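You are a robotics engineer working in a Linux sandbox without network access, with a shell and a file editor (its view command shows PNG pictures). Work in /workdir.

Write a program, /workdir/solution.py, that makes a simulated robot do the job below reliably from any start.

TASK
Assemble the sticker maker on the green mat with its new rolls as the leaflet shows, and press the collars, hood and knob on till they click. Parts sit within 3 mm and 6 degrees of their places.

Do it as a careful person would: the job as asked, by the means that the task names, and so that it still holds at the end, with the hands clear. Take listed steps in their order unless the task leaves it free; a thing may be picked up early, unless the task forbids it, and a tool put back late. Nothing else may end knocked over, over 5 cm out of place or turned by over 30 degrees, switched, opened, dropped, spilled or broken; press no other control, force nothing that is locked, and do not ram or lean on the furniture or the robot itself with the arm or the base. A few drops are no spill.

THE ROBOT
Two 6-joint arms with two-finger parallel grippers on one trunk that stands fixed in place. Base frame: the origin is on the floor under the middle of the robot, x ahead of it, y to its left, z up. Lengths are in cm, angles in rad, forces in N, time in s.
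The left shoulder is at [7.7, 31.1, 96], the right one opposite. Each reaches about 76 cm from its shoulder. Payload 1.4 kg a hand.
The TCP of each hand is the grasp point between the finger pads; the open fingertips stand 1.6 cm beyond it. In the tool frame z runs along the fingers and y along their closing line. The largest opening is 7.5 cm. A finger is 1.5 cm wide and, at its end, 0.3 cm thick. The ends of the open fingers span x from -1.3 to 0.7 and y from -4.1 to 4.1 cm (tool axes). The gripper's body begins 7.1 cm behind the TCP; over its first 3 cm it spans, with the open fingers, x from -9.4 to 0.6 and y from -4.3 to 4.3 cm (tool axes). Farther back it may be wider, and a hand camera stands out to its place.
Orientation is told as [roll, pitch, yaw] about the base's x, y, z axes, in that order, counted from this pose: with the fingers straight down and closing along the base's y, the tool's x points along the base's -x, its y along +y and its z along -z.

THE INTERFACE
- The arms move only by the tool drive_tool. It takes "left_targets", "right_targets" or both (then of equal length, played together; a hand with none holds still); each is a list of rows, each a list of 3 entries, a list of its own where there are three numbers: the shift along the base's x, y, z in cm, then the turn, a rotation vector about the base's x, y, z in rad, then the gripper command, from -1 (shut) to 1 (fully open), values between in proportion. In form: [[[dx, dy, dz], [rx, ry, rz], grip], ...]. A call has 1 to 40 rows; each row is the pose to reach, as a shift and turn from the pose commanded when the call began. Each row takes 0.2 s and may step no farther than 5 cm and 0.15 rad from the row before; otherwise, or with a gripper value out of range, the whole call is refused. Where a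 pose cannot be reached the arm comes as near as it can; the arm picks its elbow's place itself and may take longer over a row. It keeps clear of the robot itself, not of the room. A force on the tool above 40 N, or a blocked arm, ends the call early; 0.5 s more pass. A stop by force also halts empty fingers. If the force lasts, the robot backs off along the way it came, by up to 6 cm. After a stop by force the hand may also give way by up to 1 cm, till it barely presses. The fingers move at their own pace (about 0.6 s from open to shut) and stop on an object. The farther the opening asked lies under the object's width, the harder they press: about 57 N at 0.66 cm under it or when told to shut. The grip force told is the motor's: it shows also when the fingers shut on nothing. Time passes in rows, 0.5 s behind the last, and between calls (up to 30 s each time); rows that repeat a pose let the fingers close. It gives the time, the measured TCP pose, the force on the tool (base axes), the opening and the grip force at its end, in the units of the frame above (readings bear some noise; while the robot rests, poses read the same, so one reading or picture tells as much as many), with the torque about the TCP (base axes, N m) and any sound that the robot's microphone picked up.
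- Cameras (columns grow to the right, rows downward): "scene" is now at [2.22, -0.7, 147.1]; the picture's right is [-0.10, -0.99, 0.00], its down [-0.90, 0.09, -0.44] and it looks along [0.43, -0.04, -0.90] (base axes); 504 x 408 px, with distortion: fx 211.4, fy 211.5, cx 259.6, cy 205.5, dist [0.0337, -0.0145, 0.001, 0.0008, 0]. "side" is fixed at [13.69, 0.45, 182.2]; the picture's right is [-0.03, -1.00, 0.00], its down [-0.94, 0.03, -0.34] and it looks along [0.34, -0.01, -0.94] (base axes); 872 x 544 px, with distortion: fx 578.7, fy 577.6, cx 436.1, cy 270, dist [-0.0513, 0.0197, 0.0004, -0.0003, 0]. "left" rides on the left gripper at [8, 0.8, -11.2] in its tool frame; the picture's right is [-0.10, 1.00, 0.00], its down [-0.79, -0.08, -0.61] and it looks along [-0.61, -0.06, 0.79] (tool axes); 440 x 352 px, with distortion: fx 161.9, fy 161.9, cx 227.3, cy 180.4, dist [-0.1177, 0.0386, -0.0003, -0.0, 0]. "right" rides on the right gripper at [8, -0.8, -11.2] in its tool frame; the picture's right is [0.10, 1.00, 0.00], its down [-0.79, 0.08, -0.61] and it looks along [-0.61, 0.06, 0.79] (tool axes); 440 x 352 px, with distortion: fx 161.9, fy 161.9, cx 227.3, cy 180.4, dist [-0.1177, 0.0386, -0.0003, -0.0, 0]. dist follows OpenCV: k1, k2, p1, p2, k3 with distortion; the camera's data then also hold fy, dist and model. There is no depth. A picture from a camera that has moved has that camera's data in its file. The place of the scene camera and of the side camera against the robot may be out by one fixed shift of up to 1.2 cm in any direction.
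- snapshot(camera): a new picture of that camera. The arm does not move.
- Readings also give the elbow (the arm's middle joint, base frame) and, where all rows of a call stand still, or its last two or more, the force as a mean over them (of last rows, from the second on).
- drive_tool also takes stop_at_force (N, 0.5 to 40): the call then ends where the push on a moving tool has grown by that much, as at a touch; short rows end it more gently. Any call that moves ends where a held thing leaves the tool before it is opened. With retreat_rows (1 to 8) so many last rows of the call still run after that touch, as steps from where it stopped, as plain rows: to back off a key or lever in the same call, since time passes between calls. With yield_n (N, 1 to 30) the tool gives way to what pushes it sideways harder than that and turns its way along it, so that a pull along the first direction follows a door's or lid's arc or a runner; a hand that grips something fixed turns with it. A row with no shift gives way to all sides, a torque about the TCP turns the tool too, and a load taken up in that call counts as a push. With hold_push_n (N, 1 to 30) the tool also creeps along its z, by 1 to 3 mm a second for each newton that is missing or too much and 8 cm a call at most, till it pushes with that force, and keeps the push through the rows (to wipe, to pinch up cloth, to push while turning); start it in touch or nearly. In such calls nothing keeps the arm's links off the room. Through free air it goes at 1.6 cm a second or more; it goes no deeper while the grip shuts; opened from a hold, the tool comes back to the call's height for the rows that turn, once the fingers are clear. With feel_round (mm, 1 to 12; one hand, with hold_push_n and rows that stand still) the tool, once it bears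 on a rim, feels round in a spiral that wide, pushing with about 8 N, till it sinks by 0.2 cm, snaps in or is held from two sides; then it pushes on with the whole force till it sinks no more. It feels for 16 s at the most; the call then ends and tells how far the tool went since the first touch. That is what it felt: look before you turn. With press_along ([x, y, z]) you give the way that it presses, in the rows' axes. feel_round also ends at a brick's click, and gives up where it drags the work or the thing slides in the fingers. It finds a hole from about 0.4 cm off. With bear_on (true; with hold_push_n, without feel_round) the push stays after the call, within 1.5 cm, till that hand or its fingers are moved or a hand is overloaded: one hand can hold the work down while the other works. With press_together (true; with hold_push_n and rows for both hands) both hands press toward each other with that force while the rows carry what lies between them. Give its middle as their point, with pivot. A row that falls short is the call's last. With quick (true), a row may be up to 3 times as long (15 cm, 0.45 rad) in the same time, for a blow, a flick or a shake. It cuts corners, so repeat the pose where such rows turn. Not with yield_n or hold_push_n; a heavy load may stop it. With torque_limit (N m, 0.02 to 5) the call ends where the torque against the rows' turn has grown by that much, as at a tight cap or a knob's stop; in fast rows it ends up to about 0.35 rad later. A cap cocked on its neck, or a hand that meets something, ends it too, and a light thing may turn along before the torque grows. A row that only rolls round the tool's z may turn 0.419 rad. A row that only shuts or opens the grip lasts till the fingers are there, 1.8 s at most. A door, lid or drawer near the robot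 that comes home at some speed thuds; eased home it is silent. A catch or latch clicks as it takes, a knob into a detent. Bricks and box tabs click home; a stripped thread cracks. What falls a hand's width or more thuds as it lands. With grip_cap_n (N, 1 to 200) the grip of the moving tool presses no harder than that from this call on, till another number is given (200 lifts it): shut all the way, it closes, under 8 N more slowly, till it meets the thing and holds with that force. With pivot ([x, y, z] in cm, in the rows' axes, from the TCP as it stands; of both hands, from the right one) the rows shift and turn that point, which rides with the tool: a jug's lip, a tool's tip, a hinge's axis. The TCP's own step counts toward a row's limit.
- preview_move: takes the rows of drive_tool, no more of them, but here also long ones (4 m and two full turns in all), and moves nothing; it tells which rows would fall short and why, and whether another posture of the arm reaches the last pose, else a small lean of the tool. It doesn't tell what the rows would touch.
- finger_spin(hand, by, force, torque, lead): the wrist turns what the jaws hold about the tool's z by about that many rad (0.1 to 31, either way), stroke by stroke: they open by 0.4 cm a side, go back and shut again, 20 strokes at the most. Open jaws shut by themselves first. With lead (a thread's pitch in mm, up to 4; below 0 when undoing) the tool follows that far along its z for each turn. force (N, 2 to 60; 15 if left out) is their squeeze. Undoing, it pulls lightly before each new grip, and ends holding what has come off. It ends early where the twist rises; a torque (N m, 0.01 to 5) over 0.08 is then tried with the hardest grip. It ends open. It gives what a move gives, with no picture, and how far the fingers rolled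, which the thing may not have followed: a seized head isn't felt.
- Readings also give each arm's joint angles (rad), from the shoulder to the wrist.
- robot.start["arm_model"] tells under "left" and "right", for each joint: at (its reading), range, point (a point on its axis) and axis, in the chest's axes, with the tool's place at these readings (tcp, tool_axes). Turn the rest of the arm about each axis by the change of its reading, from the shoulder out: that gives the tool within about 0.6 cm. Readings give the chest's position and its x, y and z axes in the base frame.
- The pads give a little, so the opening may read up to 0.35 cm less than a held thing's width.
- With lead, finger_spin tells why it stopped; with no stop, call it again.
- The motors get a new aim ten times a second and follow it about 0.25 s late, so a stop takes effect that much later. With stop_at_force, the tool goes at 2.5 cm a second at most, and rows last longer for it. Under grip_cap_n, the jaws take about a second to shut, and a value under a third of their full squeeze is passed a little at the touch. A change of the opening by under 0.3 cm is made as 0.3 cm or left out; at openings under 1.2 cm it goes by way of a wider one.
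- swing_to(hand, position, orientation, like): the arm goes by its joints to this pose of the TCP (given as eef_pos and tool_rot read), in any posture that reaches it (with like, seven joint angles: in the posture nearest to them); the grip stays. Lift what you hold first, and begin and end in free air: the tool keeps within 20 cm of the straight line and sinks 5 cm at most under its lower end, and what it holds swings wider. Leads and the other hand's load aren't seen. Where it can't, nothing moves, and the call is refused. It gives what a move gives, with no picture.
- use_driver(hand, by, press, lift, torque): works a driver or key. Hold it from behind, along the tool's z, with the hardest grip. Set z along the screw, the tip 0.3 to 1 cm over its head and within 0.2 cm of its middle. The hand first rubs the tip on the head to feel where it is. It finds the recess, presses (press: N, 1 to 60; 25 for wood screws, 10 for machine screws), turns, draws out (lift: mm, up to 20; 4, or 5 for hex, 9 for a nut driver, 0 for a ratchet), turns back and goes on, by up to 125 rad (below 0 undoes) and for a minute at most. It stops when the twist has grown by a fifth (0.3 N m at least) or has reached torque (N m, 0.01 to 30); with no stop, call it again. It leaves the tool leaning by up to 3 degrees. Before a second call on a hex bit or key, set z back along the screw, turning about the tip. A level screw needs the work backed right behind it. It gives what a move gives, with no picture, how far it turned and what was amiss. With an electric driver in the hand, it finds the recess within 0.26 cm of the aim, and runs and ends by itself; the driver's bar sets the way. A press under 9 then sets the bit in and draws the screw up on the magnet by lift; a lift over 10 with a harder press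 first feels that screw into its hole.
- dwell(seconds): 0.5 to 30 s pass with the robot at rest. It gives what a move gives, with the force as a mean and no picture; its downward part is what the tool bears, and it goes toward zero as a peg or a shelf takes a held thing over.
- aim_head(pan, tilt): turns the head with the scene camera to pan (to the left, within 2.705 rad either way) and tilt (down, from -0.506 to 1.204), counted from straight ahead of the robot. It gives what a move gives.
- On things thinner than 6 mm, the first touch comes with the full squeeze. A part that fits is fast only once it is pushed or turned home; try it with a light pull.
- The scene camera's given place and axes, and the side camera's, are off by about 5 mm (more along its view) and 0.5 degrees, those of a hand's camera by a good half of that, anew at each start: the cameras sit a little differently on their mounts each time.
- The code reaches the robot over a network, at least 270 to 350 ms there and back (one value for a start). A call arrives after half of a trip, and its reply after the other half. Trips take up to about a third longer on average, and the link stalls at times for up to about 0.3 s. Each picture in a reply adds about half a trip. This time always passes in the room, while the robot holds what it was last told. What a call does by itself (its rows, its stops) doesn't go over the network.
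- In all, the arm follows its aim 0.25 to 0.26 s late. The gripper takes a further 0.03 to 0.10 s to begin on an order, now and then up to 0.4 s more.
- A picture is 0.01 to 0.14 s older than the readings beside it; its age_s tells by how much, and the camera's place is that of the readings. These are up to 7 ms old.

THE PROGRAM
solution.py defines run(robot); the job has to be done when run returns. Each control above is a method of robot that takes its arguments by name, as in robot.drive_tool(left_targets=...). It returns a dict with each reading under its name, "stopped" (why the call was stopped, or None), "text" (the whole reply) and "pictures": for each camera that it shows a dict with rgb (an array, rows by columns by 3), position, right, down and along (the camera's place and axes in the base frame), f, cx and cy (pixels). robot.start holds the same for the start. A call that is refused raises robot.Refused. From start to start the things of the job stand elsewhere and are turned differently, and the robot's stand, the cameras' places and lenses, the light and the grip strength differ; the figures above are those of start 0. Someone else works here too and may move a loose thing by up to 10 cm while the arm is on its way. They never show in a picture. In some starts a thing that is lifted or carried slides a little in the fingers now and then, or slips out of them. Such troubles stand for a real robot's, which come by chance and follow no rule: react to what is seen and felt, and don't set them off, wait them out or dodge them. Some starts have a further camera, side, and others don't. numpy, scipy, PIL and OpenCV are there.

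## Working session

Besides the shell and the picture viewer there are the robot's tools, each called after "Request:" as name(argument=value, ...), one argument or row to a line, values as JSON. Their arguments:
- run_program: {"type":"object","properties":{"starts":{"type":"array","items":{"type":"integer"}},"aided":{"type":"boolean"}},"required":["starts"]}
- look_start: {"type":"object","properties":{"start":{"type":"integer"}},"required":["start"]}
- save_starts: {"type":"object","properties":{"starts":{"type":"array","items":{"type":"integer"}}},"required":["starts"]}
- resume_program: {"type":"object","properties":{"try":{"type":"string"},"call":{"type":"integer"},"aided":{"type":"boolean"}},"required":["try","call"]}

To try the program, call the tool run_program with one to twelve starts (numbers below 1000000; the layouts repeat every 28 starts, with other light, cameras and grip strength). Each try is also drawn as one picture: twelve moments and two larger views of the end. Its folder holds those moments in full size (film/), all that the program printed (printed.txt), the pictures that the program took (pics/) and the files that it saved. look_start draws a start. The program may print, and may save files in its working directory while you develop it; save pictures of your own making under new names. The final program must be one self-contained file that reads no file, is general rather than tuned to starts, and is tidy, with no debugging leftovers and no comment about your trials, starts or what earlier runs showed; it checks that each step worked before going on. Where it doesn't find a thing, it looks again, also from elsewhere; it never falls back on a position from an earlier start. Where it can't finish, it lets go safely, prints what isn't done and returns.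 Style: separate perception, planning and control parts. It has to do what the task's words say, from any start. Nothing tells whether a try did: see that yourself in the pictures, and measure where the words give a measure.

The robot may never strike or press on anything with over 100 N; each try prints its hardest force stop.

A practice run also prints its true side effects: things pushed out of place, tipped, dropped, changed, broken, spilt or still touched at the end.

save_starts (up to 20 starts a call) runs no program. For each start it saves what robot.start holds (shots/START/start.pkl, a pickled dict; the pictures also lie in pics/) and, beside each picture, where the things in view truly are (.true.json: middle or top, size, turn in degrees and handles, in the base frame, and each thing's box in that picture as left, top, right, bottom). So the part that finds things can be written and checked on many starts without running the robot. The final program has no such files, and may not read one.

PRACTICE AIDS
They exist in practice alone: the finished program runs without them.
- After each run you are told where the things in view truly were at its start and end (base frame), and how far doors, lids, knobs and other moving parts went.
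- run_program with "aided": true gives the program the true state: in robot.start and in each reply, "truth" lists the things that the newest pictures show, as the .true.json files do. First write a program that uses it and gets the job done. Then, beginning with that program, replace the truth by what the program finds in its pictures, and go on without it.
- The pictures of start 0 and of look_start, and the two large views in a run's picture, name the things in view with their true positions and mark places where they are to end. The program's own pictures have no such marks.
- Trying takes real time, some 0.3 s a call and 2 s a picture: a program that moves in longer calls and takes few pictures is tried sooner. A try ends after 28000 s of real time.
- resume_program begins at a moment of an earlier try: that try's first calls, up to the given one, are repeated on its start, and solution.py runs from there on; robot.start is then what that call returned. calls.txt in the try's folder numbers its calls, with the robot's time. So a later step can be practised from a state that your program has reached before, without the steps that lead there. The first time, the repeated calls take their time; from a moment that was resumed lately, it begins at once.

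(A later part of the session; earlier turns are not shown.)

```bash
cd /workdir; cat src/70_skills.py
```

```text
# =============================================================================================
# Control: looking, picking, setting down and fitting
# =============================================================================================

# Viewpoints of the left hand as target x, y and yaw; the right hand's are mirrored.
SURVEYS = ([(-7, 27, 0), (9, 27, 0), (0, 32, 1.2), (0, 14, -1.2), (10, 6, -.4), (-8, 4, -.4), (-2, -2, -1.5)],
           [(-15, 36, .8), (2, 40, .3), (17, 34, .2), (18, 16, -.2), (17, 0, -.5), (2, 12, 0), (-15, 14, -1.2),
            (-15, -2, -1.2)])
PARKED = np.array([24., 47., 98.])
PRESS_FORCES = (7, 13, 19, 25, 31)
# Where a part is aimed in turn, from where its pin is seen, until it goes on.
AIMS = [(0, 0, 0)] * 2 + [(.1 * np.cos(2.5 * k), .1 * np.sin(2.5 * k), 0) for k in range(5)]


class Load:
    """A held part, with its pose in the tool's frame and the fingers' opening on it."""

    def __init__(self, part, frame, hold, width):
        self.part, self.frame, self.width = part, frame, width
        self.origin, self.hold_width, self.tried = part.frame, hold.width, False

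    @property
    def hold(self):
        return Hold(inverse(self.frame), self.hold_width, 0)


def between_pads(kind, held, hold):
    """The held pose with a small part's axis squared to the pads and centred between them."""
    if kind in LARGE:
        return held
    gripped = UP * apply(hold.frame, .8 * UP)[2]
    turn = turn_onto(held[:3, 2], unit(held[:3, 2] * [1, 0, 1])) @ held[:3, :3]
    return pose(turn, apply(held, gripped) * [1, 0, 1] - turn @ gripped)


class Worker:
    """Works with one hand at a time, while the other waits at its side of the table."""

    def __init__(self, robot):
        self.robot, self.scene = robot, Scene()
        self.arms = [Arm(robot, name) for name in SIDES]
        self.arm = self.load = None

    # ---- Moving about ----

    def balls(self):
        opening = max(self.arm.width, (self.arm.grip + 1) * FULL_OPENING / 2)
        balls = gripper_balls(round(opening, 1), self.arm.side)
        return np.r_[balls, part_balls(self.load.part.kind, self.load.frame)] if self.load else balls

    def travel(self, goal):
        """Goes to a pose over the top of things, by a higher way if one falls short; tells if it got there."""
        lowest = 4. if self.load else 11.
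        return any(self.arm.swing(safe_route(self.arm, goal, self.balls(), self.scene.hazards(), lowest + more))
                   for more in (0, 4, 8))

    def go_above(self, tool, least):
        if not self.travel(raised(tool, self.balls(), self.scene.obstacles(), least)):
            self.arm.shunned.append(tool)
            raise Mishap('the %s hand does not get where it should' % self.arm.name)

    def rise(self, by):
        self.arm.move(shifted(self.arm.pose, by * UP), 2.)

    def park(self):
        if self.arm:
            self.travel(self.arm.model.from_base @ pose(tool_turn(0), PARKED * [1, self.arm.side, 1]))
            self.arm = None

    def use(self, arm):
        if arm is not self.arm:
            self.park()
            self.arm = arm

    # ---- Looking ----

    def picture(self):
        held = [(self.load.part.shape, self.arm.pose @ self.load.frame)] if self.load else []
        return self.arm.look(self.scene.things() + held)

    def look(self):
        """Takes a picture, and checks the held part and the loose ones against it."""
        view = self.picture()
        if self.load:
            self.check_load(view)
            opaque = [solid for solid in self.load.part.shape if solid is not HOOD_SHELL]
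            view.blocked |= silhouette(view, [(opaque, self.tool_in(view) @ self.load.frame)])
        if view.on_grid:
            self.scene.add(view)
        return view

    def tool_in(self, view):
        return view.frame @ inverse(self.arm.mount)

    def check_grip(self):
        if self.load and self.arm.width < self.load.width - min(.4, .6 * self.load.width):
            part, self.load = self.load.part, None
            self.scene.lose(part, self.arm.pose[:3, 3])
            raise Mishap('the %s slipped out of the fingers' % part.kind)

    def check_load(self, view):
        """Follows the held part if it has slid in the fingers."""
        self.check_grip()
        slide = slide_in_hand(self.load.part.kind, self.load.frame, view, self.arm.mount, self.scene.things())
        if slide.any():
            print('The %s has slid in the fingers.' % self.load.part.kind)
            self.load.frame = shifted(self.load.frame, slide)
        self.note('inhand', slide, self.load, view)

    def note(self, *facts):
        pass

    def look_at(self, target, yaw, far):
        tool = viewpoint(self.arm, np.asarray(target, float), yaw, far, self.balls(), self.scene.hazards())
        return self.look() if tool is not None and self.travel(tool) else None

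    def survey(self, arm, targets):
        self.use(arm)
        arm.aim_opening(FULL_OPENING)
        views = [self.look_at([x, y * arm.side, 0], yaw * arm.side, 26) for x, y, yaw in targets]
        return [view for view in views if view]

    def look_around(self, point, far):
        """Pictures of a place from three directions, with the nearer hand unless one holds a part."""
        def offset(arm):
            return point[:2] - apply(arm.model.from_base, shoulder(arm.side))[:2]

        if not self.load:
            self.use(min(self.arms, key=lambda arm: length(offset(arm)) - 4 * (arm is self.arm)))
            self.arm.aim_opening(FULL_OPENING)
        bearing = np.arctan2(*offset(self.arm)[::-1])
        for turn in (-.7, 0, .7):
            self.look_at(np.r_[point[:2], 1.], bearing + turn, far)

    def find(self, part):
        """Looks for a lost part where it last was, and then all over the table from ever new places."""
        part.searches += 1
        if part.last_seen is not None:
            self.look_around(part.last_seen, 26)
        searches = [] if self.load else [(arm, targets) for targets in SURVEYS[::-1] for arm in self.arms]
        while not self.scene.find(part):
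            if not searches:
                return False
            self.survey(*searches.pop(0))
        part.searches = 0
        return True

    def inspect(self, part):
        """A closer look at a part that leans or lies."""
        self.look_around(apply(part.frame, middle_of(part.kind)), 17)
        if not self.scene.find(part) and part.frame is not None:
            self.scene.lose(part)

    def refit(self, part, view):
        """Brings a resting part's pose up to date from a close picture; tells how far that moved it."""
        if part.lost:
            raise Mishap('the %s has been moved' % part.kind)
        views, before = [view], part.frame
        if view.on_grid and not is_upright(before):
            earlier = [(v, v.blocked) for v in self.scene.views[part.valid_from:-1]]
            views += [v for v, _ in closest_sights(earlier, before[:3, 3], 3)]
        is_base = part is self.scene.base
        shape, others = self.scene.outline(part), self.scene.beside(part)
        near, wide = (refined(shape, before, views, others, reaches) for reaches in ((2, 1.5, 1.5), (5, 4, 3, 2, 1.5, 1.5)))
        fit = wide if wide.support > near.support + .03 else near
        self.note('refit', part, twist_between(before, fit.frame), fit, view)
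        if fit.count < (100 if is_base else 6):
            raise Mishap('the %s is not to be seen from here' % part.kind)
        if fit.support < (.27 if self.scene.faint(part) else .38) * (1 if view.on_grid else .7):
            self.scene.lose(part)
            raise Mishap('the %s is not where it was' % part.kind)
        if not is_base or fit.count > 200:
            part.frame = fit.frame
        return length(part.frame[:3, 3] - before[:3, 3])

    # ---- Handling ----

    def pick(self, part, leg):
        arm, hold = leg.arm, leg.hold
        self.use(arm)
        spin = inverse(part.frame) @ leg.take
        arm.aim_opening(hold.width + 2 * FINGER_GAP)
        self.go_above(leg.take @ hold.frame, 3.5)
        if self.refit(part, self.look()) > 1:
            raise Mishap('the %s has shifted' % part.kind)
        arm.move(shifted(part.frame @ spin @ hold.frame, 2.5 * UP), 2.)
        self.refit(part, self.look())
        arm.settle(shifted(part.frame @ spin @ hold.frame, 1.2 * UP), .15, 2)
        arm.settle(part.frame @ spin @ hold.frame, .12, 3)
        for _ in range(3):
            self.refit(part, self.look())
            seen = arm.settle(part.frame @ spin @ hold.frame, .15, 0)
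            left = arm.settle(part.frame @ spin @ hold.frame, .15, 2)
            if max(seen, left) < .25:
                break
        self.note('grasp', twist_between(arm.pose, part.frame @ spin @ hold.frame))
        if left > .3:
            raise Mishap('the hand does not get to the %s' % part.kind)
        arm.set_opening(0)
        if not max(hold.width - .55, .03) < arm.width < hold.width + .3:
            self.scene.lose(part)
            raise Mishap('the fingers did not shut on the %s' % part.kind)
        view = self.picture()
        rest = refined(self.scene.outline(part), part.frame, [view], self.scene.things(part)).frame
        held = between_pads(part.kind, inverse(self.tool_in(view)) @ rest @ spin, hold)
        self.note('held', twist_between(inverse(hold.frame), held), twist_between(inverse(self.tool_in(view)) @ rest @ spin, held), arm.width)
        self.load = Load(part, held, hold, arm.width)
        part.frame, part.held = None, True
        self.rise(2.5)
        self.look()

    def tool_for(self, frame, height=0.):
        """The tool's pose that has the held part by this height above a pose."""
        return shifted(frame, height * UP) @ inverse(self.load.frame)

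    def let_go(self):
        width, self.load = self.load.hold_width, None
        self.arm.set_opening(width + 2 * FINGER_GAP)
        self.rise(5.)

    def put_down(self, frame):
        part, arm = self.load.part, self.arm
        self.go_above(self.tool_for(frame), 1.5)
        self.look()
        arm.settle(self.tool_for(frame, .7), .15, 3)
        self.look()
        arm.settle(self.tool_for(frame, .35), .15, 2)
        arm.move(self.tool_for(frame, -.15), .2)
        rest = arm.pose @ self.load.frame
        axis = UP if tilt_of(frame) < 1 else unit(rest[:3, 2] * [1, 1, 0])
        turn = turn_onto(rest[:3, 2], axis) @ rest[:3, :3] if part.kind in ROUND else frame[:3, :3]
        spot = apply(rest, middle_of(part.kind) * (tilt_of(frame) > 1))[:2]
        self.scene.set_down(part, rested(part.kind, turn[None], spot[None], [])[0])
        self.let_go()
        self.refit(part, self.look())

    def offset_from(self, frame):
        """How far the held part lies beside a pose, and how high above it."""
        offset = (self.arm.pose @ self.load.frame)[:3, 3] - frame[:3, 3]
        return length(offset[:2]), offset[2]

    def sink_to(self, frame, height):
        self.arm.steer(self.tool_for(frame), max(self.offset_from(frame)[1] - height, 0))

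    def press(self, forces, clicks=np.inf):
        """Pushes down ever harder, until there are more clicks than these, and eases off."""
        arm, lead = self.arm, np.zeros(6)
        point = (arm.pose @ self.load.frame)[:3, 3]
        for goal in [arm.lead_for(force, point) for force in forces]:
            lead = goal * arm.lean(goal - lead)
            self.note('press', arm.clicks)
            if arm.clicks > clicks:
                break
        arm.lean(-lead)

    def feel_on(self, step, aim):
        """Slides the held part over the tip of its pin till it sinks; tells whether it has.

        The joints have play, so only a picture at the touch tells where the part is.
        """
        base, pressed = self.scene.base, False
        for _ in range(7):
            self.refit(base, self.look())
            beside, height = self.offset_from(base.frame @ aim)
            self.note('touch', twist_between(base.frame @ aim, self.arm.pose @ self.load.frame))
            if height < step.entry - .25:
                return beside < .3
            pressed = beside < .12 and height < step.entry + .2 and not pressed
            if pressed:
                self.press([4])
            else:
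                self.arm.steer(self.tool_for(base.frame @ aim), np.clip(height - step.entry + .1, .1, .3), 1.)
        return False

    def thread(self, step, seat):
        """Gets the held part's bore over its pin; the seat is given in the base's frame."""
        base = self.scene.base
        for aside in AIMS:
            if self.arm.settle(self.tool_for(base.frame @ seat, step.clear + 1.1), .15, 3) > .7:
                raise Mishap('the hand does not get to the place of the %s' % step.kind)
            self.refit(base, self.look())
            aim = shifted(seat, aside)
            for height in (step.clear + .65, step.clear + .25, step.entry - .4):
                self.sink_to(base.frame @ aim, height)
            if self.feel_on(step, aim):
                return
            self.rise(1.5 + step.clear - step.entry)
        raise Mishap('the %s does not go onto its place' % step.kind)

    def lower_onto(self, step, seat):
        for height in np.linspace(self.offset_from(seat)[1], 0, int(step.entry / 1.3) + 2)[1:]:
            self.sink_to(seat, height)
        self.note('lowered', twist_between(seat, self.arm.pose @ self.load.frame))

    def leave_on(self, step):
        self.load.part.seat, self.load.part.held = step.seat, False
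        self.let_go()

    def click_home(self, step, seat):
        """Presses a threaded part until its click is heard; tells whether it was."""
        clicks = self.arm.clicks
        for _ in range(3):
            self.lower_onto(step, seat)
            self.press(PRESS_FORCES, clicks)
            self.note('pressed', twist_between(seat, self.arm.pose @ self.load.frame))
            if self.arm.clicks > clicks:
                self.leave_on(step)
                return True
            self.look()
        return False

    def slide_home(self, step, seat):
        """Takes a threaded part down and lets go; tells whether it is seen to sit."""
        arm, load = self.arm, self.load
        for force in (3, 7, 11):
            self.lower_onto(step, seat)
            if self.offset_from(seat)[1] > .15:
                self.press([force])
            self.note('pressed', twist_between(seat, self.arm.pose @ self.load.frame))
            self.leave_on(step)
            gap = self.gap_under(load.part, self.look())
            if gap < .25:
                return True
            arm.settle(shifted(seat, gap * UP) @ inverse(load.frame), .12, 4)
            arm.set_opening(0)
            self.load, load.part.seat, load.part.held = load, None, True
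            self.check_grip()
        return False

    def fit(self, step, seat):
        """Puts the held part on its seat, which is given in the base's frame."""
        base = self.scene.base
        self.go_above(self.tool_for(base.frame @ seat), step.clear + 1.5)
        if self.refit(base, self.look()) > 1:
            raise Mishap('the base has shifted')
        self.load.tried = True
        self.thread(step, seat)
        if not (self.click_home if step.clicks else self.slide_home)(step, base.frame @ seat):
            raise Mishap('the %s does not go home' % step.kind)

    def gap_under(self, part, view):
        """How high a part is seen to stand above its seat."""
        seat = self.scene.frame_of(part)
        others = [thing for thing in self.scene.things(part) if thing[0] is not SHAPES['hood']]
        fits = [fit_edges(part.shape, shifted(seat, gap * UP), [view], [.07, .07, .3, .02, .02, .02], others, (4, 3, 2, 1.5, 1.5))
                for gap in (0, .6, 1.2, 1.8, 2.4, 3.)]
        fit = max(fits, key=lambda fit: fit.support + .1 * (fit is fits[0]))
        self.note('seated', part, twist_between(seat, fit.frame), fit, view, [round(f.support, 2) for f in fits])
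        if fit.support < .25:
            self.scene.lose(part)
            raise Mishap('the %s does not sit in its place' % part.kind)
        return fit.frame[2, 3] - seat[2, 3]

    def set_aside(self):
        """Puts the held part down on a free spot of the mat, at worst just as it hangs in the fingers."""
        part, here = self.load.part, self.arm.pose @ self.load.frame
        frames, costs = relay_poses(self.scene, part, here[:3, 3], False)
        choices = [lookalikes(part.kind, frame) for frame in [self.load.origin, *frames]]
        costs = np.repeat([3., *costs], [len(choice) for choice in choices])
        frame = plan_held(self.scene, part, np.concatenate(choices), self.arm, self.load.hold, costs)
        if frame is None:
            turns = about(2, np.radians([0, -30, 30])) @ here[:3, :3]
            frames, costs = free_poses(part.kind, turns, self.scene.things() + self.scene.furniture, 20, 4., here[:3, 3])
            frame = plan_held(self.scene, part, frames, self.arm, self.load.hold, costs) if len(frames) else None
        self.put_down(self.load.origin if frame is None else frame)

    def recover(self):
        """Gets the hand clear after a mishap, with the part still in it if it has not slipped out."""
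        if self.arm is None:
            return
        self.arm.shunned.append(self.arm.pose)
        for _ in range(3):
            try:
                self.check_grip()
                if not self.load and self.arm.grip < -.99:
                    self.arm.set_opening(max(self.arm.width, 1.) + 2 * FINGER_GAP)
                self.arm.move(raised(self.arm.pose, self.balls(), self.scene.obstacles(), 1.), 2.)
                return
            except Mishap as mishap:
                print('Note: %s.' % mishap)


# =============================================================================================
# Control: the job
# =============================================================================================

class Assembler(Worker):

    def find_table(self):
        """Parks the hands, finds the mat and surveys what lies on and around it."""
        for arm in self.arms:
            arm.swing([pose(tool_turn(0), PARKED * [1, arm.side, 1])])
        for aim in (None, (0, 1.1), (.3, 1.), (-.3, 1.)):
            if aim:
                self.robot.aim_head(pan=aim[0], tilt=aim[1])
            mat, greenness = find_mat(View(self.robot.snapshot(camera='scene')['pictures']['scene']))
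            if greenness > .35:
                break
        else:
            raise Impasse('the green mat is not to be seen')
        self.scene = Scene()
        self.scene.furniture.append(([TRUNK], inverse(mat)))
        for arm in self.arms:
            arm.model = ArmModel(arm.side, mat)
        for arm in self.arms:
            views = self.survey(arm, SURVEYS[0])
            arm.mount = fit_mount(arm.told_mount, views, arm.width)[0]
        leaflet = find_leaflet(self.scene.views)
        self.scene.furniture += [leaflet] if leaflet else []
        for part in self.scene.parts:
            self.scene.find(part)
        return True

    def find_lost(self, needed):
        """Looks for the lost parts. The job can go on without those that it does not need yet."""
        for part in self.scene.parts:
            if part.lost and not part.searches:
                self.find(part)
        for kind in ('base', needed):
            parts = [part for part in self.scene.parts if part.kind == kind and part.seat is None]
            while all(part.lost for part in parts) and not self.find(parts[0]):
                if self.load:
                    self.set_aside()
                elif parts[0].searches > 2:
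                    raise Impasse('the %s is not to be found' % kind)

    def seat_base(self):
        """Moves the base if it overhangs the mat or lies too far off to work on."""
        self.find_lost('base')
        if self.load:
            self.set_aside()
            return False
        goals, costs = base_goals(self.scene, self.arms)
        leg = plan_leg(self.scene, self.scene.base, goals, self.arms, costs) if len(goals) else None
        if leg:
            self.note('leg', self.scene.base, leg)
            self.pick(self.scene.base, leg)
            self.put_down(leg.put)
        return True

    def advance(self, step):
        """One carry toward a step; tells whether that has done it."""
        scene = self.scene
        if scene.fitted(step):
            return True
        self.find_lost(step.kind)
        if self.load:
            goals = lookalikes(step.kind, scene.base.frame @ step.seat)
            put = None if self.load.tried else plan_held(scene, self.load.part, goals, self.arm, self.load.hold)
            if put is None:
                self.set_aside()
                return False
        else:
            parts = [part for part in scene.parts if part.kind == step.kind and part.frame is not None]
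            goals = lookalikes(step.kind, scene.base.frame @ step.seat)
            legs = [(plan_leg(scene, part, goals, self.arms), part) for part in parts]
            if not any(leg for leg, _ in legs):
                raise Impasse('there is no way to take the %s to its place' % step.kind)
            leg, part = min([pair for pair in legs if pair[0]], key=lambda pair: pair[0].cost)
            if not is_upright(part.frame) and part.inspected != part.valid_from:
                part.inspected = part.valid_from
                self.inspect(part)
                return False
            self.note('leg', part, leg)
            seat = inverse(scene.base.frame) @ leg.put
            self.pick(part, leg)
            if not leg.last:
                self.put_down(leg.put)
                return False
            if scene.base.lost:
                raise Mishap('the base has been moved')
            put = scene.base.frame @ seat
        self.fit(step, inverse(scene.base.frame) @ put)
        return True

    def persist(self, action, *arguments):
        """Repeats an action until it is done, getting over mishaps."""
        for _ in range(14):
            try:
                if action(*arguments):
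                    return
            except Mishap as mishap:
                print('Note: %s.' % mishap)
                self.recover()
        raise Impasse('too much went amiss')

    def assemble(self):
        self.persist(self.find_table)
        self.persist(self.seat_base)
        for step in STEPS:
            self.persist(self.advance, step)

    def withdraw(self):
        """Sets down what the hand may still hold, and takes the hand clear."""
        if self.load:
            self.set_aside()
        self.park()
        return True


def run(robot):
    assembler = Assembler(robot)
    for stage in (assembler.assemble, lambda: assembler.persist(assembler.withdraw)):
        try:
            stage()
        except Impasse as impasse:
            print('Cannot go on: %s.' % impasse)
    undone = [step.kind for step in STEPS if not assembler.scene.fitted(step)]
    print('Not fitted: %s.' % ', '.join(undone) if undone else 'The sticker maker is assembled.')
```

```bash
cd /workdir; cat src/60_arm.py; cat dev/t46.py dev/t17.py dev/t56.py
```

```text
# =============================================================================================
# Control: one arm
# =============================================================================================

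ROW_SHIFT, ROW_TURN, MOST_ROWS = 4.5, .135, 38
CORRECTION = .7  # the arm tends to overshoot in small moves
JOINT_STIFFNESS = 100 * np.array([80., 80., 80., 10., 10., 10.])  # N cm per rad


class Mishap(Exception):
    """Something did not go as planned."""


class Stopped(Mishap):
    """A move was ended early by a force or a blocked arm."""


class Impasse(Exception):
    """There is no way to go on with the job."""


class ArmModel:
    """Learns from the grid how the hand's true pose differs from the pose that is read.

    The state holds joint offsets, sag under gravity, offsets of the tool and of the robot's
    base, and a remainder that fades as the arm moves on.
    """

    LOCAL = np.array([.08] * 3 + [.003] * 3)
    SPREAD = np.r_[[.03] * 6, [3e-4] * 4, [.2] * 3, [.004] * 3, [1.3] * 3, [.01, .01, .015], LOCAL]

    def __init__(self, side, mat):
        self.side, self.from_base = side, inverse(mat)
        self.state, self.covariance = np.zeros(len(self.SPREAD)), np.diag(self.SPREAD ** 2)
        self.last = None

    def nearness(self, read):
        if self.last is None:
            return 0.
        moved = twist_between(self.last, read)
        return np.exp(-(length(moved[:3]) / 15) ** 2 - (length(moved[3:]) / .6) ** 2)

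    def features(self, read):
        jac = jacobian(joints_for(read, self.side), self.side)
        jac = np.kron(np.eye(2), self.from_base[:3, :3]) @ jac
        nominal = self.from_base @ read
        world = np.eye(6)
        world[:3, 3:] = np.cross(np.eye(3), nominal[:3, 3]).T
        return np.c_[jac, jac[:, 1:5] * jac[2, 1:5], np.kron(np.eye(2), nominal[:3, :3]), world,
                     np.eye(6) * self.nearness(read)]

    def true_pose(self, read):
        return twisted(self.from_base @ read, self.features(read) @ self.state)

    def read_pose(self, true):
        read = inverse(self.from_base) @ true
        for _ in range(3):
            read = inverse(self.from_base) @ twisted(self.from_base @ read, twist_between(self.true_pose(read), true))
        return read

    def joints(self, true):
        """Roughly the joint readings for a true pose or a stack of them."""
        offset = pose(rotation(self.state[19:22]), self.state[16:19])
        return joints_for(inverse(offset @ self.from_base) @ true, self.side) - self.state[:6]

    def margin(self, true):
        """The joints' room at a true pose or a stack, both as they are read and as the links stand."""
        q = self.joints(true)
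        links = pose(self.from_base[:3, :3].T @ true[..., :3, :3], forward(q, self.side)[..., :3, 3])
        return np.minimum(joint_margin(q), joint_margin(joints_for(links, self.side)))

    def rough_pose(self, q):
        offset = pose(rotation(self.state[19:22]), self.state[16:19])
        return offset @ self.from_base @ forward(q + self.state[:6], self.side)

    def doubt(self, read):
        rows = self.features(read)[:2]
        return np.sqrt(np.diag(rows @ self.covariance @ rows.T).max() + .2 ** 2)

    def learn(self, read, true, spread):
        fade = np.r_[np.ones(len(self.state) - 6), np.full(6, self.nearness(read))]
        self.state *= fade
        self.covariance *= np.outer(fade, fade)
        self.covariance[-6:, -6:] += np.diag(self.LOCAL ** 2 * (1.3 - fade[-1] ** 2))
        self.last = read
        rows = self.features(read)
        surprise = twist_between(self.from_base @ read, true) - rows @ self.state
        expected = np.diag(rows @ self.covariance @ rows.T) + spread ** 2
        self.covariance[-6:, -6:] += np.diag(np.maximum(surprise ** 2 - 9 * expected, 0))
        gain = self.covariance @ rows.T @ np.linalg.inv(rows @ self.covariance @ rows.T + np.diag(spread ** 2))
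        self.state += gain @ surprise
        self.covariance -= gain @ rows @ self.covariance


class Arm:
    """Moves one hand to poses given in the mat's frame and takes its pictures."""

    def __init__(self, robot, name):
        self.robot, self.name, self.side = robot, name, SIDES[name]
        self.grip, self.clicks, self.mat_colour = 1., 0, None
        self.shunned = []  # poses at which something has gone amiss
        self.take(robot.start)
        view = View(robot.start['pictures'][name])
        self.told_mount = inverse(self.read) @ view.told
        self.mount = fit_mount(self.told_mount, [view], self.width)[0]
        self.model = ArmModel(self.side, np.eye(4))

    def take(self, reply):
        turn = Rotation.from_euler('xyz', reply[self.name + '_tool_rot']).as_matrix()
        self.read = pose(turn @ FINGERS_DOWN, reply[self.name + '_eef_pos'])
        self.width = reply[self.name + '_grip_width']
        self.clicks += sum(line.startswith('heard') and ('snap' in line or 'click' in line)
                           for line in reply.get('text', '').splitlines())

    @property
    def pose(self):
        return self.model.true_pose(self.read)

    def drive(self, twists):
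        """Plays shifts and turns, given along the base's axes from the commanded pose."""
        rows = [[list(map(float, t[:3])), list(map(float, t[3:])), self.grip] for t in twists]
        try:
            reply = self.robot.drive_tool(**{self.name + '_targets': rows})
        except self.robot.Refused as refusal:
            raise Mishap('a move was refused (%s)' % refusal)
        self.take(reply)
        if reply['stopped']:
            raise Stopped('the %s hand was stopped (%s)' % (self.name, reply['stopped']))

    def follow(self, reads):
        """Goes through read poses that lie close to one another; tells whether it got to their end."""
        start = self.read
        while len(reads):
            twists = []
            for read in reads[:MOST_ROWS]:
                twists.append(twist_between(start, read))
                if length(twists[-1][3:]) > 2.6:
                    break
            self.drive(twists)
            start, reads = reads[len(twists) - 1], reads[len(twists):]
            if length(start[:3, 3] - self.read[:3, 3]) > 3:
                return False
        return True

    def way_to(self, goal):
        return twist_between(self.read, self.model.read_pose(goal))

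    def shift(self, twist, step, rests=2):
        """A straight move, with rows at its end in which the arm comes to rest."""
        count = int(max(length(twist[:3]) / step, length(twist[3:]) / ROW_TURN)) + 1
        self.follow([twisted(self.read, twist * min((k + 1) / count, 1)) for k in range(count + rests)])

    def move(self, goal, step=2.):
        self.shift(self.way_to(goal), step)

    def steer(self, goal, down, share=CORRECTION):
        """Goes down by so much, and makes up for a share of what the hand lies beside the goal."""
        twist = share * self.way_to(goal)
        twist[2] = -down
        self.shift(twist, max(length(twist[:3]) / 3.5, .01) if down < .35 else .3)

    def lean(self, twist):
        """Changes the command of a hand that bears on something; tells whether the push still stands."""
        count = int(max(length(twist[:3]) / ROW_SHIFT, length(twist[3:]) / ROW_TURN, 2)) + 1
        try:
            self.drive(np.outer(np.minimum(np.arange(1, count + 2) / count, 1), twist))
        except Stopped:
            return False
        return True

    def settle(self, goal, within, tries):
        """Corrects the pose, as the soft joints come to rest beside their aim. Tells what is left."""
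        for left in range(tries, -1, -1):
            twist = twist_between(self.pose, goal)
            off = max(length(twist[:2]), .5 * abs(twist[2]), 7 * length(twist[3:]))
            if off < within or not left:
                return off
            self.shift(self.way_to(goal) * (1 if off > .3 else CORRECTION), .8)

    def swing(self, goals):
        """A move by the joints through several poses, easing in and out lest the arm ring."""
        joints = [joints_for(self.read, self.side)]
        joints += [within_limits(joints_for(self.model.read_pose(goal), self.side)) for goal in goals]
        rows, shares = [self.read], np.linspace(0, 1, 101)
        for start, goal in zip(joints[:-1], joints[1:]):
            fine = forward(start + np.outer(shares, goal - start), self.side)
            steps = np.maximum(length(np.diff(fine[:, :3, 3], axis=0)) / ROW_SHIFT,
                               length(rotvec(fine[1:, :3, :3] @ inverse(fine[:-1])[:, :3, :3])) / ROW_TURN)
            way = np.r_[0, np.cumsum(steps)]
            if way[-1] > .02:
                time = np.linspace(0, 1, int(way[-1] * 1.5) + 4)[1:]
                gone = np.interp(way[-1] * time ** 2 * (3 - 2 * time), way, shares)
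                rows += list(forward(start + np.outer(gone, goal - start), self.side))
        return self.follow(rows[1:] + rows[-1:] * 2)

    def lead_for(self, force, point):
        """How far the command must lead the hand to push straight down at a point, as the joints give."""
        q = joints_for(self.read, self.side)
        jac = jacobian(q, self.side).T
        arm = self.model.from_base[:3, :3].T @ (point - self.pose[:3, 3])
        torques = -force * (jac[:, :3] + np.cross(jac[:, 3:], arm))[:, 2]
        return twist_between(self.read, forward(within_limits(q + torques / JOINT_STIFFNESS), self.side))

    def aim_opening(self, opening):
        """The fingers go to this opening with the next move."""
        self.grip = float(np.clip(2 * opening / FULL_OPENING - 1, -1, 1))

    def set_opening(self, opening):
        self.aim_opening(opening)
        self.drive([np.zeros(6)])

    def snapshot(self, doubt, things):
        """A picture with the camera's expected pose, and the pose that the grid gives, or None."""
        view = View(self.robot.snapshot(camera=self.name)['pictures'][self.name])
        self.read = view.told @ inverse(self.told_mount)
        view.block_hand(self.mount, self.width)
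        view.block_trunk()
        view.frame = self.pose @ self.mount
        view.taken = silhouette(view, things)
        view.tinted = view.taken & ~silhouette(view, [([s for s in shape if s is not HOOD_SHELL], at) for shape, at in things])
        fit, lead = register_on_grid(view, doubt) or (None, 0)
        sure = lead > 4 and length(twist_between(view.frame, fit.frame)[3:]) < .03 + .1 * doubt
        return view, fit if sure else None

    def look(self, things):
        """A picture, placed by the grid if it can be. One that surprises is taken again after a rest."""
        doubt = self.model.doubt(self.read)
        view, fit = self.snapshot(doubt, things)
        if not fit or length((fit.frame @ inverse(self.mount) - self.pose)[:3, 3]) > 2.2 * doubt:
            self.take(self.robot.dwell(seconds=1.))
            view, fit = self.snapshot(max(doubt, .4), things)
        if fit:
            spread = np.repeat([.02 + length(fit.spread[:3]), .001 + length(fit.spread[3:])], 3)
            self.model.learn(self.read, fit.frame @ inverse(self.mount), spread)
            view.frame, view.on_grid = fit.frame, True
        green = mat_and_wood(cv2.medianBlur(view.rgb, 3))[0] & ~view.blocked
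        if green.sum() > 1500 or self.mat_colour is None:
            self.mat_colour = np.median(view.rgb[green], 0) if green.any() else np.array([90., 125, 100])
        view.labels = colour_labels(view, self.mat_colour)
        return view
from t17 import *
def st(leg,T):
    q=leg.arm.model.joints(T@leg.hold.frame); return 'p%.0f e%.2f'%(np.degrees(np.arccos(-(T@leg.hold.frame)[2,2])),q[2]),q[2],wrist_lever(q,leg.arm.side)
def one(s):
    sc,arms,mat=scene_of(s); out='%d: base %s'%(s,apply(mat,sc.base.frame[:3,3])[:2].round())
    goals,costs=base_goals(sc,arms); leg=plan_leg(sc,sc.base,goals,arms,costs) if len(goals) else None
    if leg: out+=' ->%s (%s c%.0f)'%(apply(mat,leg.put[:3,3])[:2].round(),st(leg,leg.take)[0],leg.cost); sc.base.frame=leg.put
    elif len(goals): out+=' NOLEG'
    n=0
    for step in STEPS:
        for it in range(4):
            goals=lookalikes(step.kind,sc.base.frame@step.seat)
            c=[(plan_leg(sc,p,goals,arms),p) for p in sc.parts if p.kind==step.kind and p.seat is None]
            c=[x for x in c if x[0]]
            if not c: out+=' [%s FAIL]'%step.kind; p=[p for p in sc.parts if p.kind==step.kind and p.seat is None][0]; p.seat=step.seat; p.frame=None; break
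            leg,p=min(c,key=lambda x:x[0].cost); n+=1
            a,b=st(leg,leg.take),st(leg,leg.put)
            if a[1]<.68: out+=' |%s take %s'%(step.kind[:3],a[0])
            if b[1]<.68 or leg.last and step.clicks and b[2]>7.5: out+=' |%s put %s L%.0f'%(step.kind[:3],b[0],b[2])
            if leg.last: p.seat=step.seat; p.frame=None; break
            p.frame=leg.put if tilt_of(leg.put)>1 else flat_pose(*leg.put[:2,3],0,yaw_of(leg.put))
    return out+'  legs %d'%n
if __name__=='__main__':
    from multiprocessing import Pool
    for o in Pool(2).imap(one,[int(a) for a in sys.argv[1:]] or range(28)): print(o,flush=True)
from tools import *
from truth import truth
class A: pass
def scene_of(s):
    T=truth(s); g=[t for t in T if t['k']=='guide'][0]; m=[t for t in T if t['k']=='mat']
    mat=flat_pose(*m[0]['centre'],np.radians(m[0]['yaw']+90)) if m else flat_pose(g['centre'][0]+10.5,g['centre'][1]+6,74.9)
    sc=Scene(); used=[]
    for p in sc.parts:
        t=[t for t in T if KIND.get(t['name'])==p.kind and id(t) not in used][0]; used.append(id(t)); c=apply(inverse(mat),t['centre'])
        R=about(2,np.radians(t['yaw'])-yaw_of(mat))
        if t['tilt']>3:
            k=np.argmax(abs(c[:2])-MAT_HALF); R=rotation(np.radians(t['tilt'])*np.cross(UP,np.eye(3)[k]*np.sign(c[k])))
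            p.frame=pose(R,c-R@middle_of(p.kind))
        else: p.frame=pose(R,[c[0],c[1],0])
    sc.furniture.append(([Box(1.,0,1.,21,-1,30)],pose(about(1,.38),(24.5 if s in(4,9) else 22,-8,-.9))))
    sc.furniture+=[([TRUNK],inverse(mat)),([HOLDER],flat_pose(-10.5,-6,0,np.pi/2))]
    arms=[]
    for n,sd in SIDES.items():
        a=A(); a.name=n; a.side=sd; a.shunned=[]; a.model=ArmModel(sd,mat); arms.append(a)
    return sc,arms,mat
def desc(T): 
    z=T[:3,2]; return 'y%4.0f p%3.0f'%(np.degrees(np.arctan2(-T[0,1],T[1,1])),np.degrees(np.arcsin(-T[2,0])))
def one(s):
    sc,arms,mat=scene_of(s); out='%d:'%s; t0=time.time()
    for st in STEPS:
        for it in range(4):
            goals=lookalikes(st.kind,sc.base.frame@st.seat)
            c=[(plan_leg(sc,p,goals,arms),p) for p in sc.parts if p.kind==st.kind and p.seat is None]
            c=[x for x in c if x[0]]
            if not c: out+=' [%s FAIL]'%st.kind; p=[p for p in sc.parts if p.kind==st.kind and p.seat is None][0]; p.seat=st.seat; p.frame=None; break
            leg,p=min(c,key=lambda x:x[0].cost)
            if V: out+='\n  %-14s %5s c%.1f w%.1f take %s %s put %s %s %s'%(st.kind,leg.arm.name,leg.cost,leg.hold.width,desc(leg.take@leg.hold.frame),leg.take[:2,3],desc(leg.put@leg.hold.frame),leg.put[:2,3],'' if leg.last else 'relay t%.0f'%np.degrees(tilt_of(leg.put)))
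            elif it==0: out+=' %s %.0f'%(st.kind[:3],leg.cost)
            if leg.last: p.seat=st.seat; p.frame=None; break
            p.frame=leg.put if tilt_of(leg.put)>1 else flat_pose(*leg.put[:2,3],0,yaw_of(leg.put))
    return out+'  %.0fs'%(time.time()-t0)
V=len(sys.argv)>1
if __name__=='__main__':
    from multiprocessing import Pool
    print({k:len(holds_for(k)) for k in HANDLES})
    for o in Pool(2).imap(one,[int(a) for a in sys.argv[1:]] or range(28)): print(o,flush=True)
from t17 import *
for s,kind in ((4,'spool'),(9,'knob'),(18,'collar'),(26,'roller')):
    sc,arms,mat=scene_of(s)
    p=max([p for p in sc.parts if p.kind==kind],key=lambda p:tilt_of(p.frame))
    print(s,kind,'mat',mat[:2,3],'mid',apply(mat@p.frame,middle_of(kind)),'axis',p.frame[:3,2],'local',apply(p.frame,middle_of(kind)))
    H=holds_for(kind); F=lookalikes(kind,p.frame); st=Station(kind,F,arms,H,sc.obstacles(p))
    n0=np.isfinite(st.costs).sum()
    for ch in zip(*np.nonzero(np.isfinite(st.costs))):
        pre=st.costs[ch]; st.check(ch)
        h=H[ch[1]]; T=st.best_frame(ch)@h.frame
        if np.isfinite(st.costs[ch]): print('   ok',arms[ch[0]].name,'w',h.width,'partpitch %.0f'%np.degrees(np.arctan2(h.frame[0,2],-h.frame[2,2])),desc(T),'c%.1f'%st.costs[ch],'slant %.2f'%T[2,1])
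    print('   reachable holds',n0,'free',np.isfinite(st.costs).sum())
    # best margin for a tool at the part by pitch
    c=apply(p.frame,middle_of(kind))
    for a in arms:
        o=[]
        for pt in range(20,75,5):
            T=pose(tool_turn(np.radians(np.arange(-90,91,5)),np.radians(pt))); T[:,:3,3]=c-T[:,:3,2]*1.
            m=a.model.margin(T); k=m.argmax(); o.append('%d:%.2f@%d'%(pt,m[k],k*5-90))
        print('  ',a.name,' '.join(o))
```

```bash
cd /workdir; cat src/30_shapes.py; cat dev/r_full.py dev/build.py dev/ed.py dev/lg.sh
```

```text
# =============================================================================================
# Perception: the shapes of the parts, and fitting them to edges in the pictures
# =============================================================================================

# Upright solids in a part's own frame, whose origin is the middle of its underside.
# A cylinder or box of no height is only a line on a face, such as the rim of a hole.
Cylinder = namedtuple('Cylinder', 'x y radius low high')
Box = namedtuple('Box', 'x y half_x half_y low high')

PLATE_TOP = 1.
ROLLER_PINS = [Cylinder(1.2, y, .29, PLATE_TOP, 4.23) for y in (1.05, -1.05)]
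SPINDLES = [Cylinder(-5.02, y, .6, PLATE_TOP, 4.85) for y in (3.3, -3.3)]
SPINDLE_STUBS = [Cylinder(s.x, s.y, .38, s.high, 5.7) for s in SPINDLES]
SPOOL_PIN = Cylinder(5.5, 3.4, .39, PLATE_TOP, 3.43)
SLOT_BLOCK = Box(5.6, -1.6, 2.1, .56, PLATE_TOP, 2.08)
SLOT = Box(5.6, -1.6, 1.73, .23, 2.08, 2.08)
RAILS = ([Box(0, y, 7., .16, PLATE_TOP, 1.7) for y in (6.45, -6.45)]
         + [Box(x, 0, .16, 5., PLATE_TOP, 1.7) for x in (8.45, -8.45)])
HOOD_SHELL = Box(0, 0, 9., 7., 0, 5.3)
HOOD_BAR = Box(0, 0, 1.93, .63, 5.3, 7.2)
HOOD_RING = [Cylinder(SPOOL_PIN.x, SPOOL_PIN.y, radius, 5.33, 5.33) for radius in (.81, 1.13)]
HOLDER = Box(0, 0, 2.3, .8, 0, .97)
TRUNK = Box(0, 0, TRUNK_FRONT, 40., 60., TRUNK_TOP)
SPOOL_FLANGE = Cylinder(0, 0, 2.1, 4.1, 5.)
SPOOL_NECK = Cylinder(0, 0, .69, 5., 5.5)
SPOOL_STUB = Cylinder(0, 0, .39, 5.5, 6.5)


def bored(radius, height, *rims):
    return [Cylinder(0, 0, radius, 0, height)] + [Cylinder(0, 0, r, height, height) for r in rims]


SHAPES = {
    'base': [Box(0, 0, 9., 7., 0, PLATE_TOP), SPOOL_PIN, SLOT_BLOCK, SLOT, *ROLLER_PINS, *SPINDLES,
             *SPINDLE_STUBS, *RAILS],
    'roller': bored(1., 3.8, .3),
    'guide': [Box(0, 0, 1.7, .19, 0, 4.)],
    'spool': [Cylinder(0, 0, 2.1, 0, .3), Cylinder(0, 0, 1.19, .3, 4.1), SPOOL_FLANGE, SPOOL_NECK,
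              SPOOL_STUB],
    'adhesive roll': bored(2.5, 3.8, .62),
    'backing roll': bored(2.5, 3.8, .62),
    'collar': bored(1.18, .95, .36),
    'hood': [HOOD_SHELL, HOOD_BAR, *HOOD_RING],
    'knob': bored(1.66, 1.8),
}


def volume_points(shape, step, inset=0.):
    """Points all through a shape and on its faces, which lie by the inset within the true ones."""
    clouds = []
    for solid in shape:
        half = np.array([solid[2], solid[-3], (solid.high - solid.low) / 2])
        if half[2] == 0:
            continue
        half = np.maximum(half - inset, .02)
        axes = [np.linspace(-1, 1, max(int(np.ceil(2 * h / step)) + 1, 3 if k < 2 else 2)) for k, h in enumerate(half)]
        cloud = np.stack(np.meshgrid(*axes), -1).reshape(-1, 3)
        if isinstance(solid, Cylinder):
            cloud[:, :2] = unit(cloud[:, :2]) * abs(cloud[:, :2]).max(1)[:, None]
        clouds.append(cloud * half + [solid.x, solid.y, (solid.low + solid.high) / 2])
    return np.vstack(clouds) if clouds else np.zeros((0, 3))


def distance(points, things, most=3.):
    """Signed distance from points to the nearest of the things, given as (shape, pose), up to most."""
    flat = points.reshape(-1, 3)
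    nearest = np.array(np.broadcast_to(most, points.shape[:-1]), float).ravel()
    for shape, frame in things:
        solids = [solid for solid in shape if solid.high > solid.low]
        reach = np.max([(abs(s.x) + s[2], abs(s.y) + s[-3], max(s.high, -s.low)) for s in solids], 0)
        local = (flat - frame[:3, 3]) @ frame[:3, :3]
        beyond = abs(local) - reach
        near = np.flatnonzero((beyond[:, 0] < nearest) & (beyond[:, 1] < nearest) & (beyond[:, 2] < nearest))
        x, y, z = local[near].T
        for solid in solids:
            above = np.maximum(z - solid.high, solid.low - z)
            if isinstance(solid, Cylinder):
                beside = np.hypot(x - solid.x, y - solid.y) - solid.radius
            else:
                beside = outside(abs(x - solid.x) - solid.half_x, abs(y - solid.y) - solid.half_y)
            nearest[near] = np.minimum(nearest[near], outside(beside, above))
    return nearest.reshape(points.shape[:-1])


def outside(a, b):
    """Signed distance to a corner, from the signed distances to its two faces."""
    return np.hypot(np.maximum(a, 0), np.maximum(b, 0)) + np.minimum(np.maximum(a, b), 0)


def edge_points(shape, eye, step):
    """Points on a shape's edges and outline as seen from the eye, and the edges' directions."""
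    points, directions = [], []

    def add_line(start, end):
        count = int(length(end - start) / step)
        points.append(start + np.outer((np.arange(count) + .5) / max(count, 1), end - start))
        directions.append(np.tile(unit(end - start), (count, 1)))

    for solid in shape:
        foot, rise = np.array([solid.x, solid.y, solid.low]), UP * (solid.high - solid.low)
        if isinstance(solid, Cylinder):
            angles = np.linspace(0, 2 * np.pi, max(8, int(2 * np.pi * solid.radius / step)), endpoint=False)
            spokes = about(2, angles)
            for z in {solid.low, solid.high}:
                points.append(spokes[..., 0] * solid.radius + [solid.x, solid.y, z])
                directions.append(spokes[..., 1])
            sight = eye - foot
            spread = np.arccos(min(solid.radius / max(length(sight[:2]), 1e-6), 1))
            for angle in np.arctan2(sight[1], sight[0]) + np.array([-spread, spread]):
                start = foot + about(2, angle)[:, 0] * solid.radius
                add_line(start, start + rise)
        else:
            corners = foot + np.array([[1, 1, 0], [1, -1, 0], [-1, -1, 0], [-1, 1, 0]]) * [solid.half_x, solid.half_y, 0]
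            for start, end in zip(corners, np.roll(corners, 1, 0)):
                add_line(start, start + rise)
                for z in {0, rise[2]}:
                    add_line(start + UP * z, end + UP * z)
    return np.vstack(points), np.vstack(directions)


def hides(shape, points, eye, inset=.03):
    """Which points lie behind the shape as seen from the eye, all in the shape's frame."""
    far = length(eye - points)
    way = (eye - points) / far[:, None]
    way = np.where(abs(way) < 1e-9, 1e-9, way)
    hidden = np.zeros(len(points), bool)
    for solid in shape:
        if solid.high == solid.low:
            continue
        span = (np.array([solid.low + inset, solid.high - inset]) - points[:, 2:]) / way[:, 2:]
        enter, leave, offset = span.min(1), span.max(1), points[:, :2] - solid[:2]
        if isinstance(solid, Cylinder):
            a, b = (way[:, :2] ** 2).sum(1), (offset * way[:, :2]).sum(1)
            root = b * b - a * ((offset ** 2).sum(1) - (solid.radius - inset) ** 2)
            half = np.sqrt(np.maximum(root, 0))
            enter = np.maximum(enter, (-b - half) / a)
            leave = np.where(root > 0, np.minimum(leave, (-b + half) / a), -1)
        else:
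            for k in (0, 1):
                span = (np.array([-1, 1]) * (solid[2 + k] - inset) - offset[:, k:k + 1]) / way[:, k:k + 1]
                enter, leave = np.maximum(enter, span.min(1)), np.minimum(leave, span.max(1))
        hidden |= (leave > np.maximum(enter, 0)) & (enter < far)
    return hidden


def covered(points, eye, others, inset=-.1):
    """Which points are hidden by any of the other things, given as (shape, pose)."""
    hidden = np.zeros(len(points), bool)
    for shape, frame in others:
        back = inverse(frame)
        hidden |= hides(shape, apply(back, points), apply(back, eye), inset)
    return hidden


Fit = namedtuple('Fit', 'frame support count spread')
ON_MAT = np.array([1., 1., .01, .002, .002, .3])
ANY_POSE = np.array([1., 1., 1., .4, .4, .3])


def fit_edges(shape, frame, views, doubt=ON_MAT, others=(), reaches=(3, 2, 1.5, 1.5), step=.25):
    """Refines a pose so that the shape's edges lie on edges in the views.

    The doubt tells how far the pose may shift and turn. The support is the share of the
    visible edge points that lie on an edge in the end.
    """
    start, prior = frame, np.diag(1 / np.asarray(doubt) ** 2)
    for reach in reaches:
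        jacs, misses, weights = [], [], []
        for view in views:
            eye = apply(inverse(frame), view.eye)
            local, along = edge_points(shape, eye, step)
            world = apply(frame, local)
            uv = view.project(world)
            seen = view.shows(uv) & ((world - view.eye) @ view.frame[:3, 2] > 3)
            seen[seen] = ~hides(shape, local[seen], eye) & ~covered(world[seen], view.eye, others)
            if seen.sum() < 4:
                continue
            world, uv = world[seen], uv[seen]
            tangents = (view.project(world + .02 * along[seen] @ frame[:3, :3].T) - uv) / .02
            normals = unit(tangents)[:, ::-1] * [1, -1]
            offsets, change = profiles(view.rgb.astype(np.float32), uv, normals, reach)
            miss, height = best_peaks(offsets, length(change), np.exp(-.85 * (offsets[1:-1] / reach) ** 2))
            slope = np.array([((view.project(world + .01 * e) - uv) * normals).sum(1) for e in np.eye(3)]).T / .01
            jacs.append(np.c_[slope, np.cross(world - frame[:3, 3], slope)])
            misses.append(miss)
            weights.append(np.c_[np.clip((height - 3) / 22, 0, 1), np.minimum(length(tangents) * step / 2, 1)])
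        if not jacs:
            return Fit(frame, 0., 0, np.asarray(doubt, float))
        jac, miss, (clear, share) = np.vstack(jacs), np.concatenate(misses), np.vstack(weights).T
        twist, gone = np.zeros(6), twist_between(start, frame)
        for scale in (.6, .45, .3, .3, .3):
            left = miss - jac @ twist
            trust = 6 * clear * share / (1 + (left / (scale * reach)) ** 2)
            information = jac.T @ (jac * trust[:, None]) + prior
            twist = np.linalg.solve(information, jac.T @ (trust * miss) - prior @ gone)
        frame = twisted(frame, twist)
    support = np.average(np.sqrt(clear) * np.exp(-(left / .7) ** 2), weights=share)
    return Fit(frame, support, share.sum(), np.sqrt(np.diag(np.linalg.inv(information))))

import time as _time, traceback, io, builtins
KIND={'sticker maker base':'base','adhesive roll':'adhesive roll','pinch roller':'roller','backing paper roll':'backing roll','take-up spool':'spool','exit guide':'guide','retaining collar':'collar','clear hood':'hood','winding knob':'knob'}
LOG=open('log.txt','w',buffering=1); _print=builtins.print; SPY=[None]; MAT=[None]
def log(*a): _print('%4d'%(len(SPY[0].log)-1),*a,file=LOG)
def print(*a): log('!!',*a); _print(len(SPY[0].log)-1,*a)
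def mm(t): return '[%s | %s]'%(' '.join('%.1f'%x for x in t[:3]*10),' '.join('%.1f'%x for x in np.degrees(t[3:])))
def desc(T): return 'y%.0f p%.0f'%(np.degrees(np.arctan2(-T[0,1],T[1,1])),np.degrees(np.arcsin(-T[2,0])))
def terr(kind,frame):
    T=SPY[0].log[-1][2].get('truth') or []
    for n,k,r in SPY[0].log:
        if MAT[0] is not None: break
        for t in r.get('truth') or []:
            if 'board' in t['name']: MAT[0]=flat_pose(*t['centre'],np.radians(t['yaw']+90))
    if MAT[0] is None: return ''
    c=apply(frame,middle_of(kind)); o=[(apply(inverse(MAT[0]),t['centre'])-c,t['tilt']) for t in T if KIND.get(t['name'])==kind]
    if not o: return 'T?'
    d,tl=min(o,key=lambda x:length(x[0])); return 'T(%s t%.0f/%.0f)'%(' '.join('%.1f'%x for x in d*10),tl,np.degrees(tilt_of(frame)))
class Stop(BaseException): pass
class Dev(Assembler):
    def note(s,tag,*f):
        if tag=='inhand': log('   inhand',f[0] if f[0].any() else '','w%.2f'%s.arm.width,terr(f[1].part.kind,s.tool_in(f[2])@f[1].frame),'' if f[2].on_grid else 'OFFGRID')
        elif tag in('refit','seated'): log('  ',tag,f[0].kind,mm(f[1]),'%.2f n%d'%(f[2].support,f[2].count),terr(f[0].kind,f[2].frame) if f[0].kind!='base' else '','' if f[3].on_grid else 'OFFGRID',*[[float(x) for x in y] for y in f[4:]])
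        elif tag=='leg': l=f[1]; log('LEG',f[0].kind,l.arm.name,'c%.1f w%.1f'%(l.cost,l.hold.width),'take',desc(l.take@l.hold.frame),l.take[:2,3],'t%.0f'%np.degrees(tilt_of(l.take)),'put',desc(l.put@l.hold.frame),l.put[:2,3],'t%.0f'%np.degrees(tilt_of(l.put)),'' if l.last else 'relay')
        elif tag=='press': r=SPY[0].log[-1][2]; log('   press',f[0],r[s.arm.name+'_wrist_force'])
        else: log('  ',tag,*[mm(x) if np.shape(x)==(6,) else x for x in f])
    def look(s):
        if len(SPY[0].log)>900: raise Stop()
        return Assembler.look(s)
VIEWS=[]; ME=[]; _look=Arm.look
def spy_look(arm,glass):
    v=_look(arm,glass); s=ME[0]
    VIEWS.append(dict(v.__dict__,rgb=None,labels=None,tinted=None,taken=None,blocked=np.packbits(v.blocked),call=len(SPY[0].log)-1,arm=arm.name,mount=arm.mount,mat_colour=arm.mat_colour,width_=arm.width,load=s.load and (s.load.part.kind,s.load.frame),things=[(p.kind,s.scene.frame_of(p)) for p in s.scene.parts])); return v
Arm.look=spy_look
def run(robot):
    SPY[0]=robot=Spy(robot); t0=_time.process_time(); a=Dev(robot); ME.append(a)
    try:
        for stage in (a.assemble, lambda: a.persist(a.withdraw)):
            try: stage()
            except Impasse as e: print('Cannot go on:',e)
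        print('LEFT',[st.kind for st in STEPS if not a.scene.fitted(st)])
    except (Exception,Stop): print(traceback.format_exc()[-900:])
    finally:
        log('cpu %.0f'%(_time.process_time()-t0))
        for i,(n,k,r) in enumerate(robot.log):
            if n=='dwell': log('dwell',i)
            if n=='drive_tool' and 'reach' in r['text']: log('short',i,[l[:100] for l in r['text'].split('\n') if 'reach' in l])
        robot.save(); pickle.dump((inverse(a.arms[0].model.from_base),VIEWS),open('views.pkl','wb'))
import glob,sys,os
def text(upto=None):
    return ''.join(open(f).read() for f in sorted(glob.glob('/workdir/src/[0-9]*.py')))
if __name__=='__main__':
    t=text(); open('/workdir/dev/lib.py','w').write(t)
    if len(sys.argv)>1 and sys.argv[1]=='final': open('/workdir/solution.py','w').write(t.rstrip()+'\n')
    elif len(sys.argv)>1: open('/workdir/solution.py','w').write(t+'\n'+open('/workdir/dev/spy.py').read()+'\n'+open(sys.argv[1]).read())
    print(len(t.split('\n')),'lines')
def sub(f,a,b,n=1):
    f='/workdir/src/'+f; t=open(f).read(); assert t.count(a)>=1,(f,a); assert n!=1 or t.count(a)==1,(f,a,t.count(a)); open(f,'w').write(t.replace(a,b))
def span(f,a,b,new):
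    f='/workdir/src/'+f; t=open(f).read(); i=t.index(a); j=t.index(b,i+1) if b else len(t); open(f,'w').write(t[:i]+new+t[j:])
#!/bin/bash
# lg.sh RUN a b [exclude-regex]
awk -v a=$2 -v b=$3 '$1>=a && $1<=b && $2!="dwell" && $2!="short"' /workdir/runs/$1/log.txt | grep -vE "${4:-ZZZ}" | sed 's/  */ /g' | cut -c1-150
```

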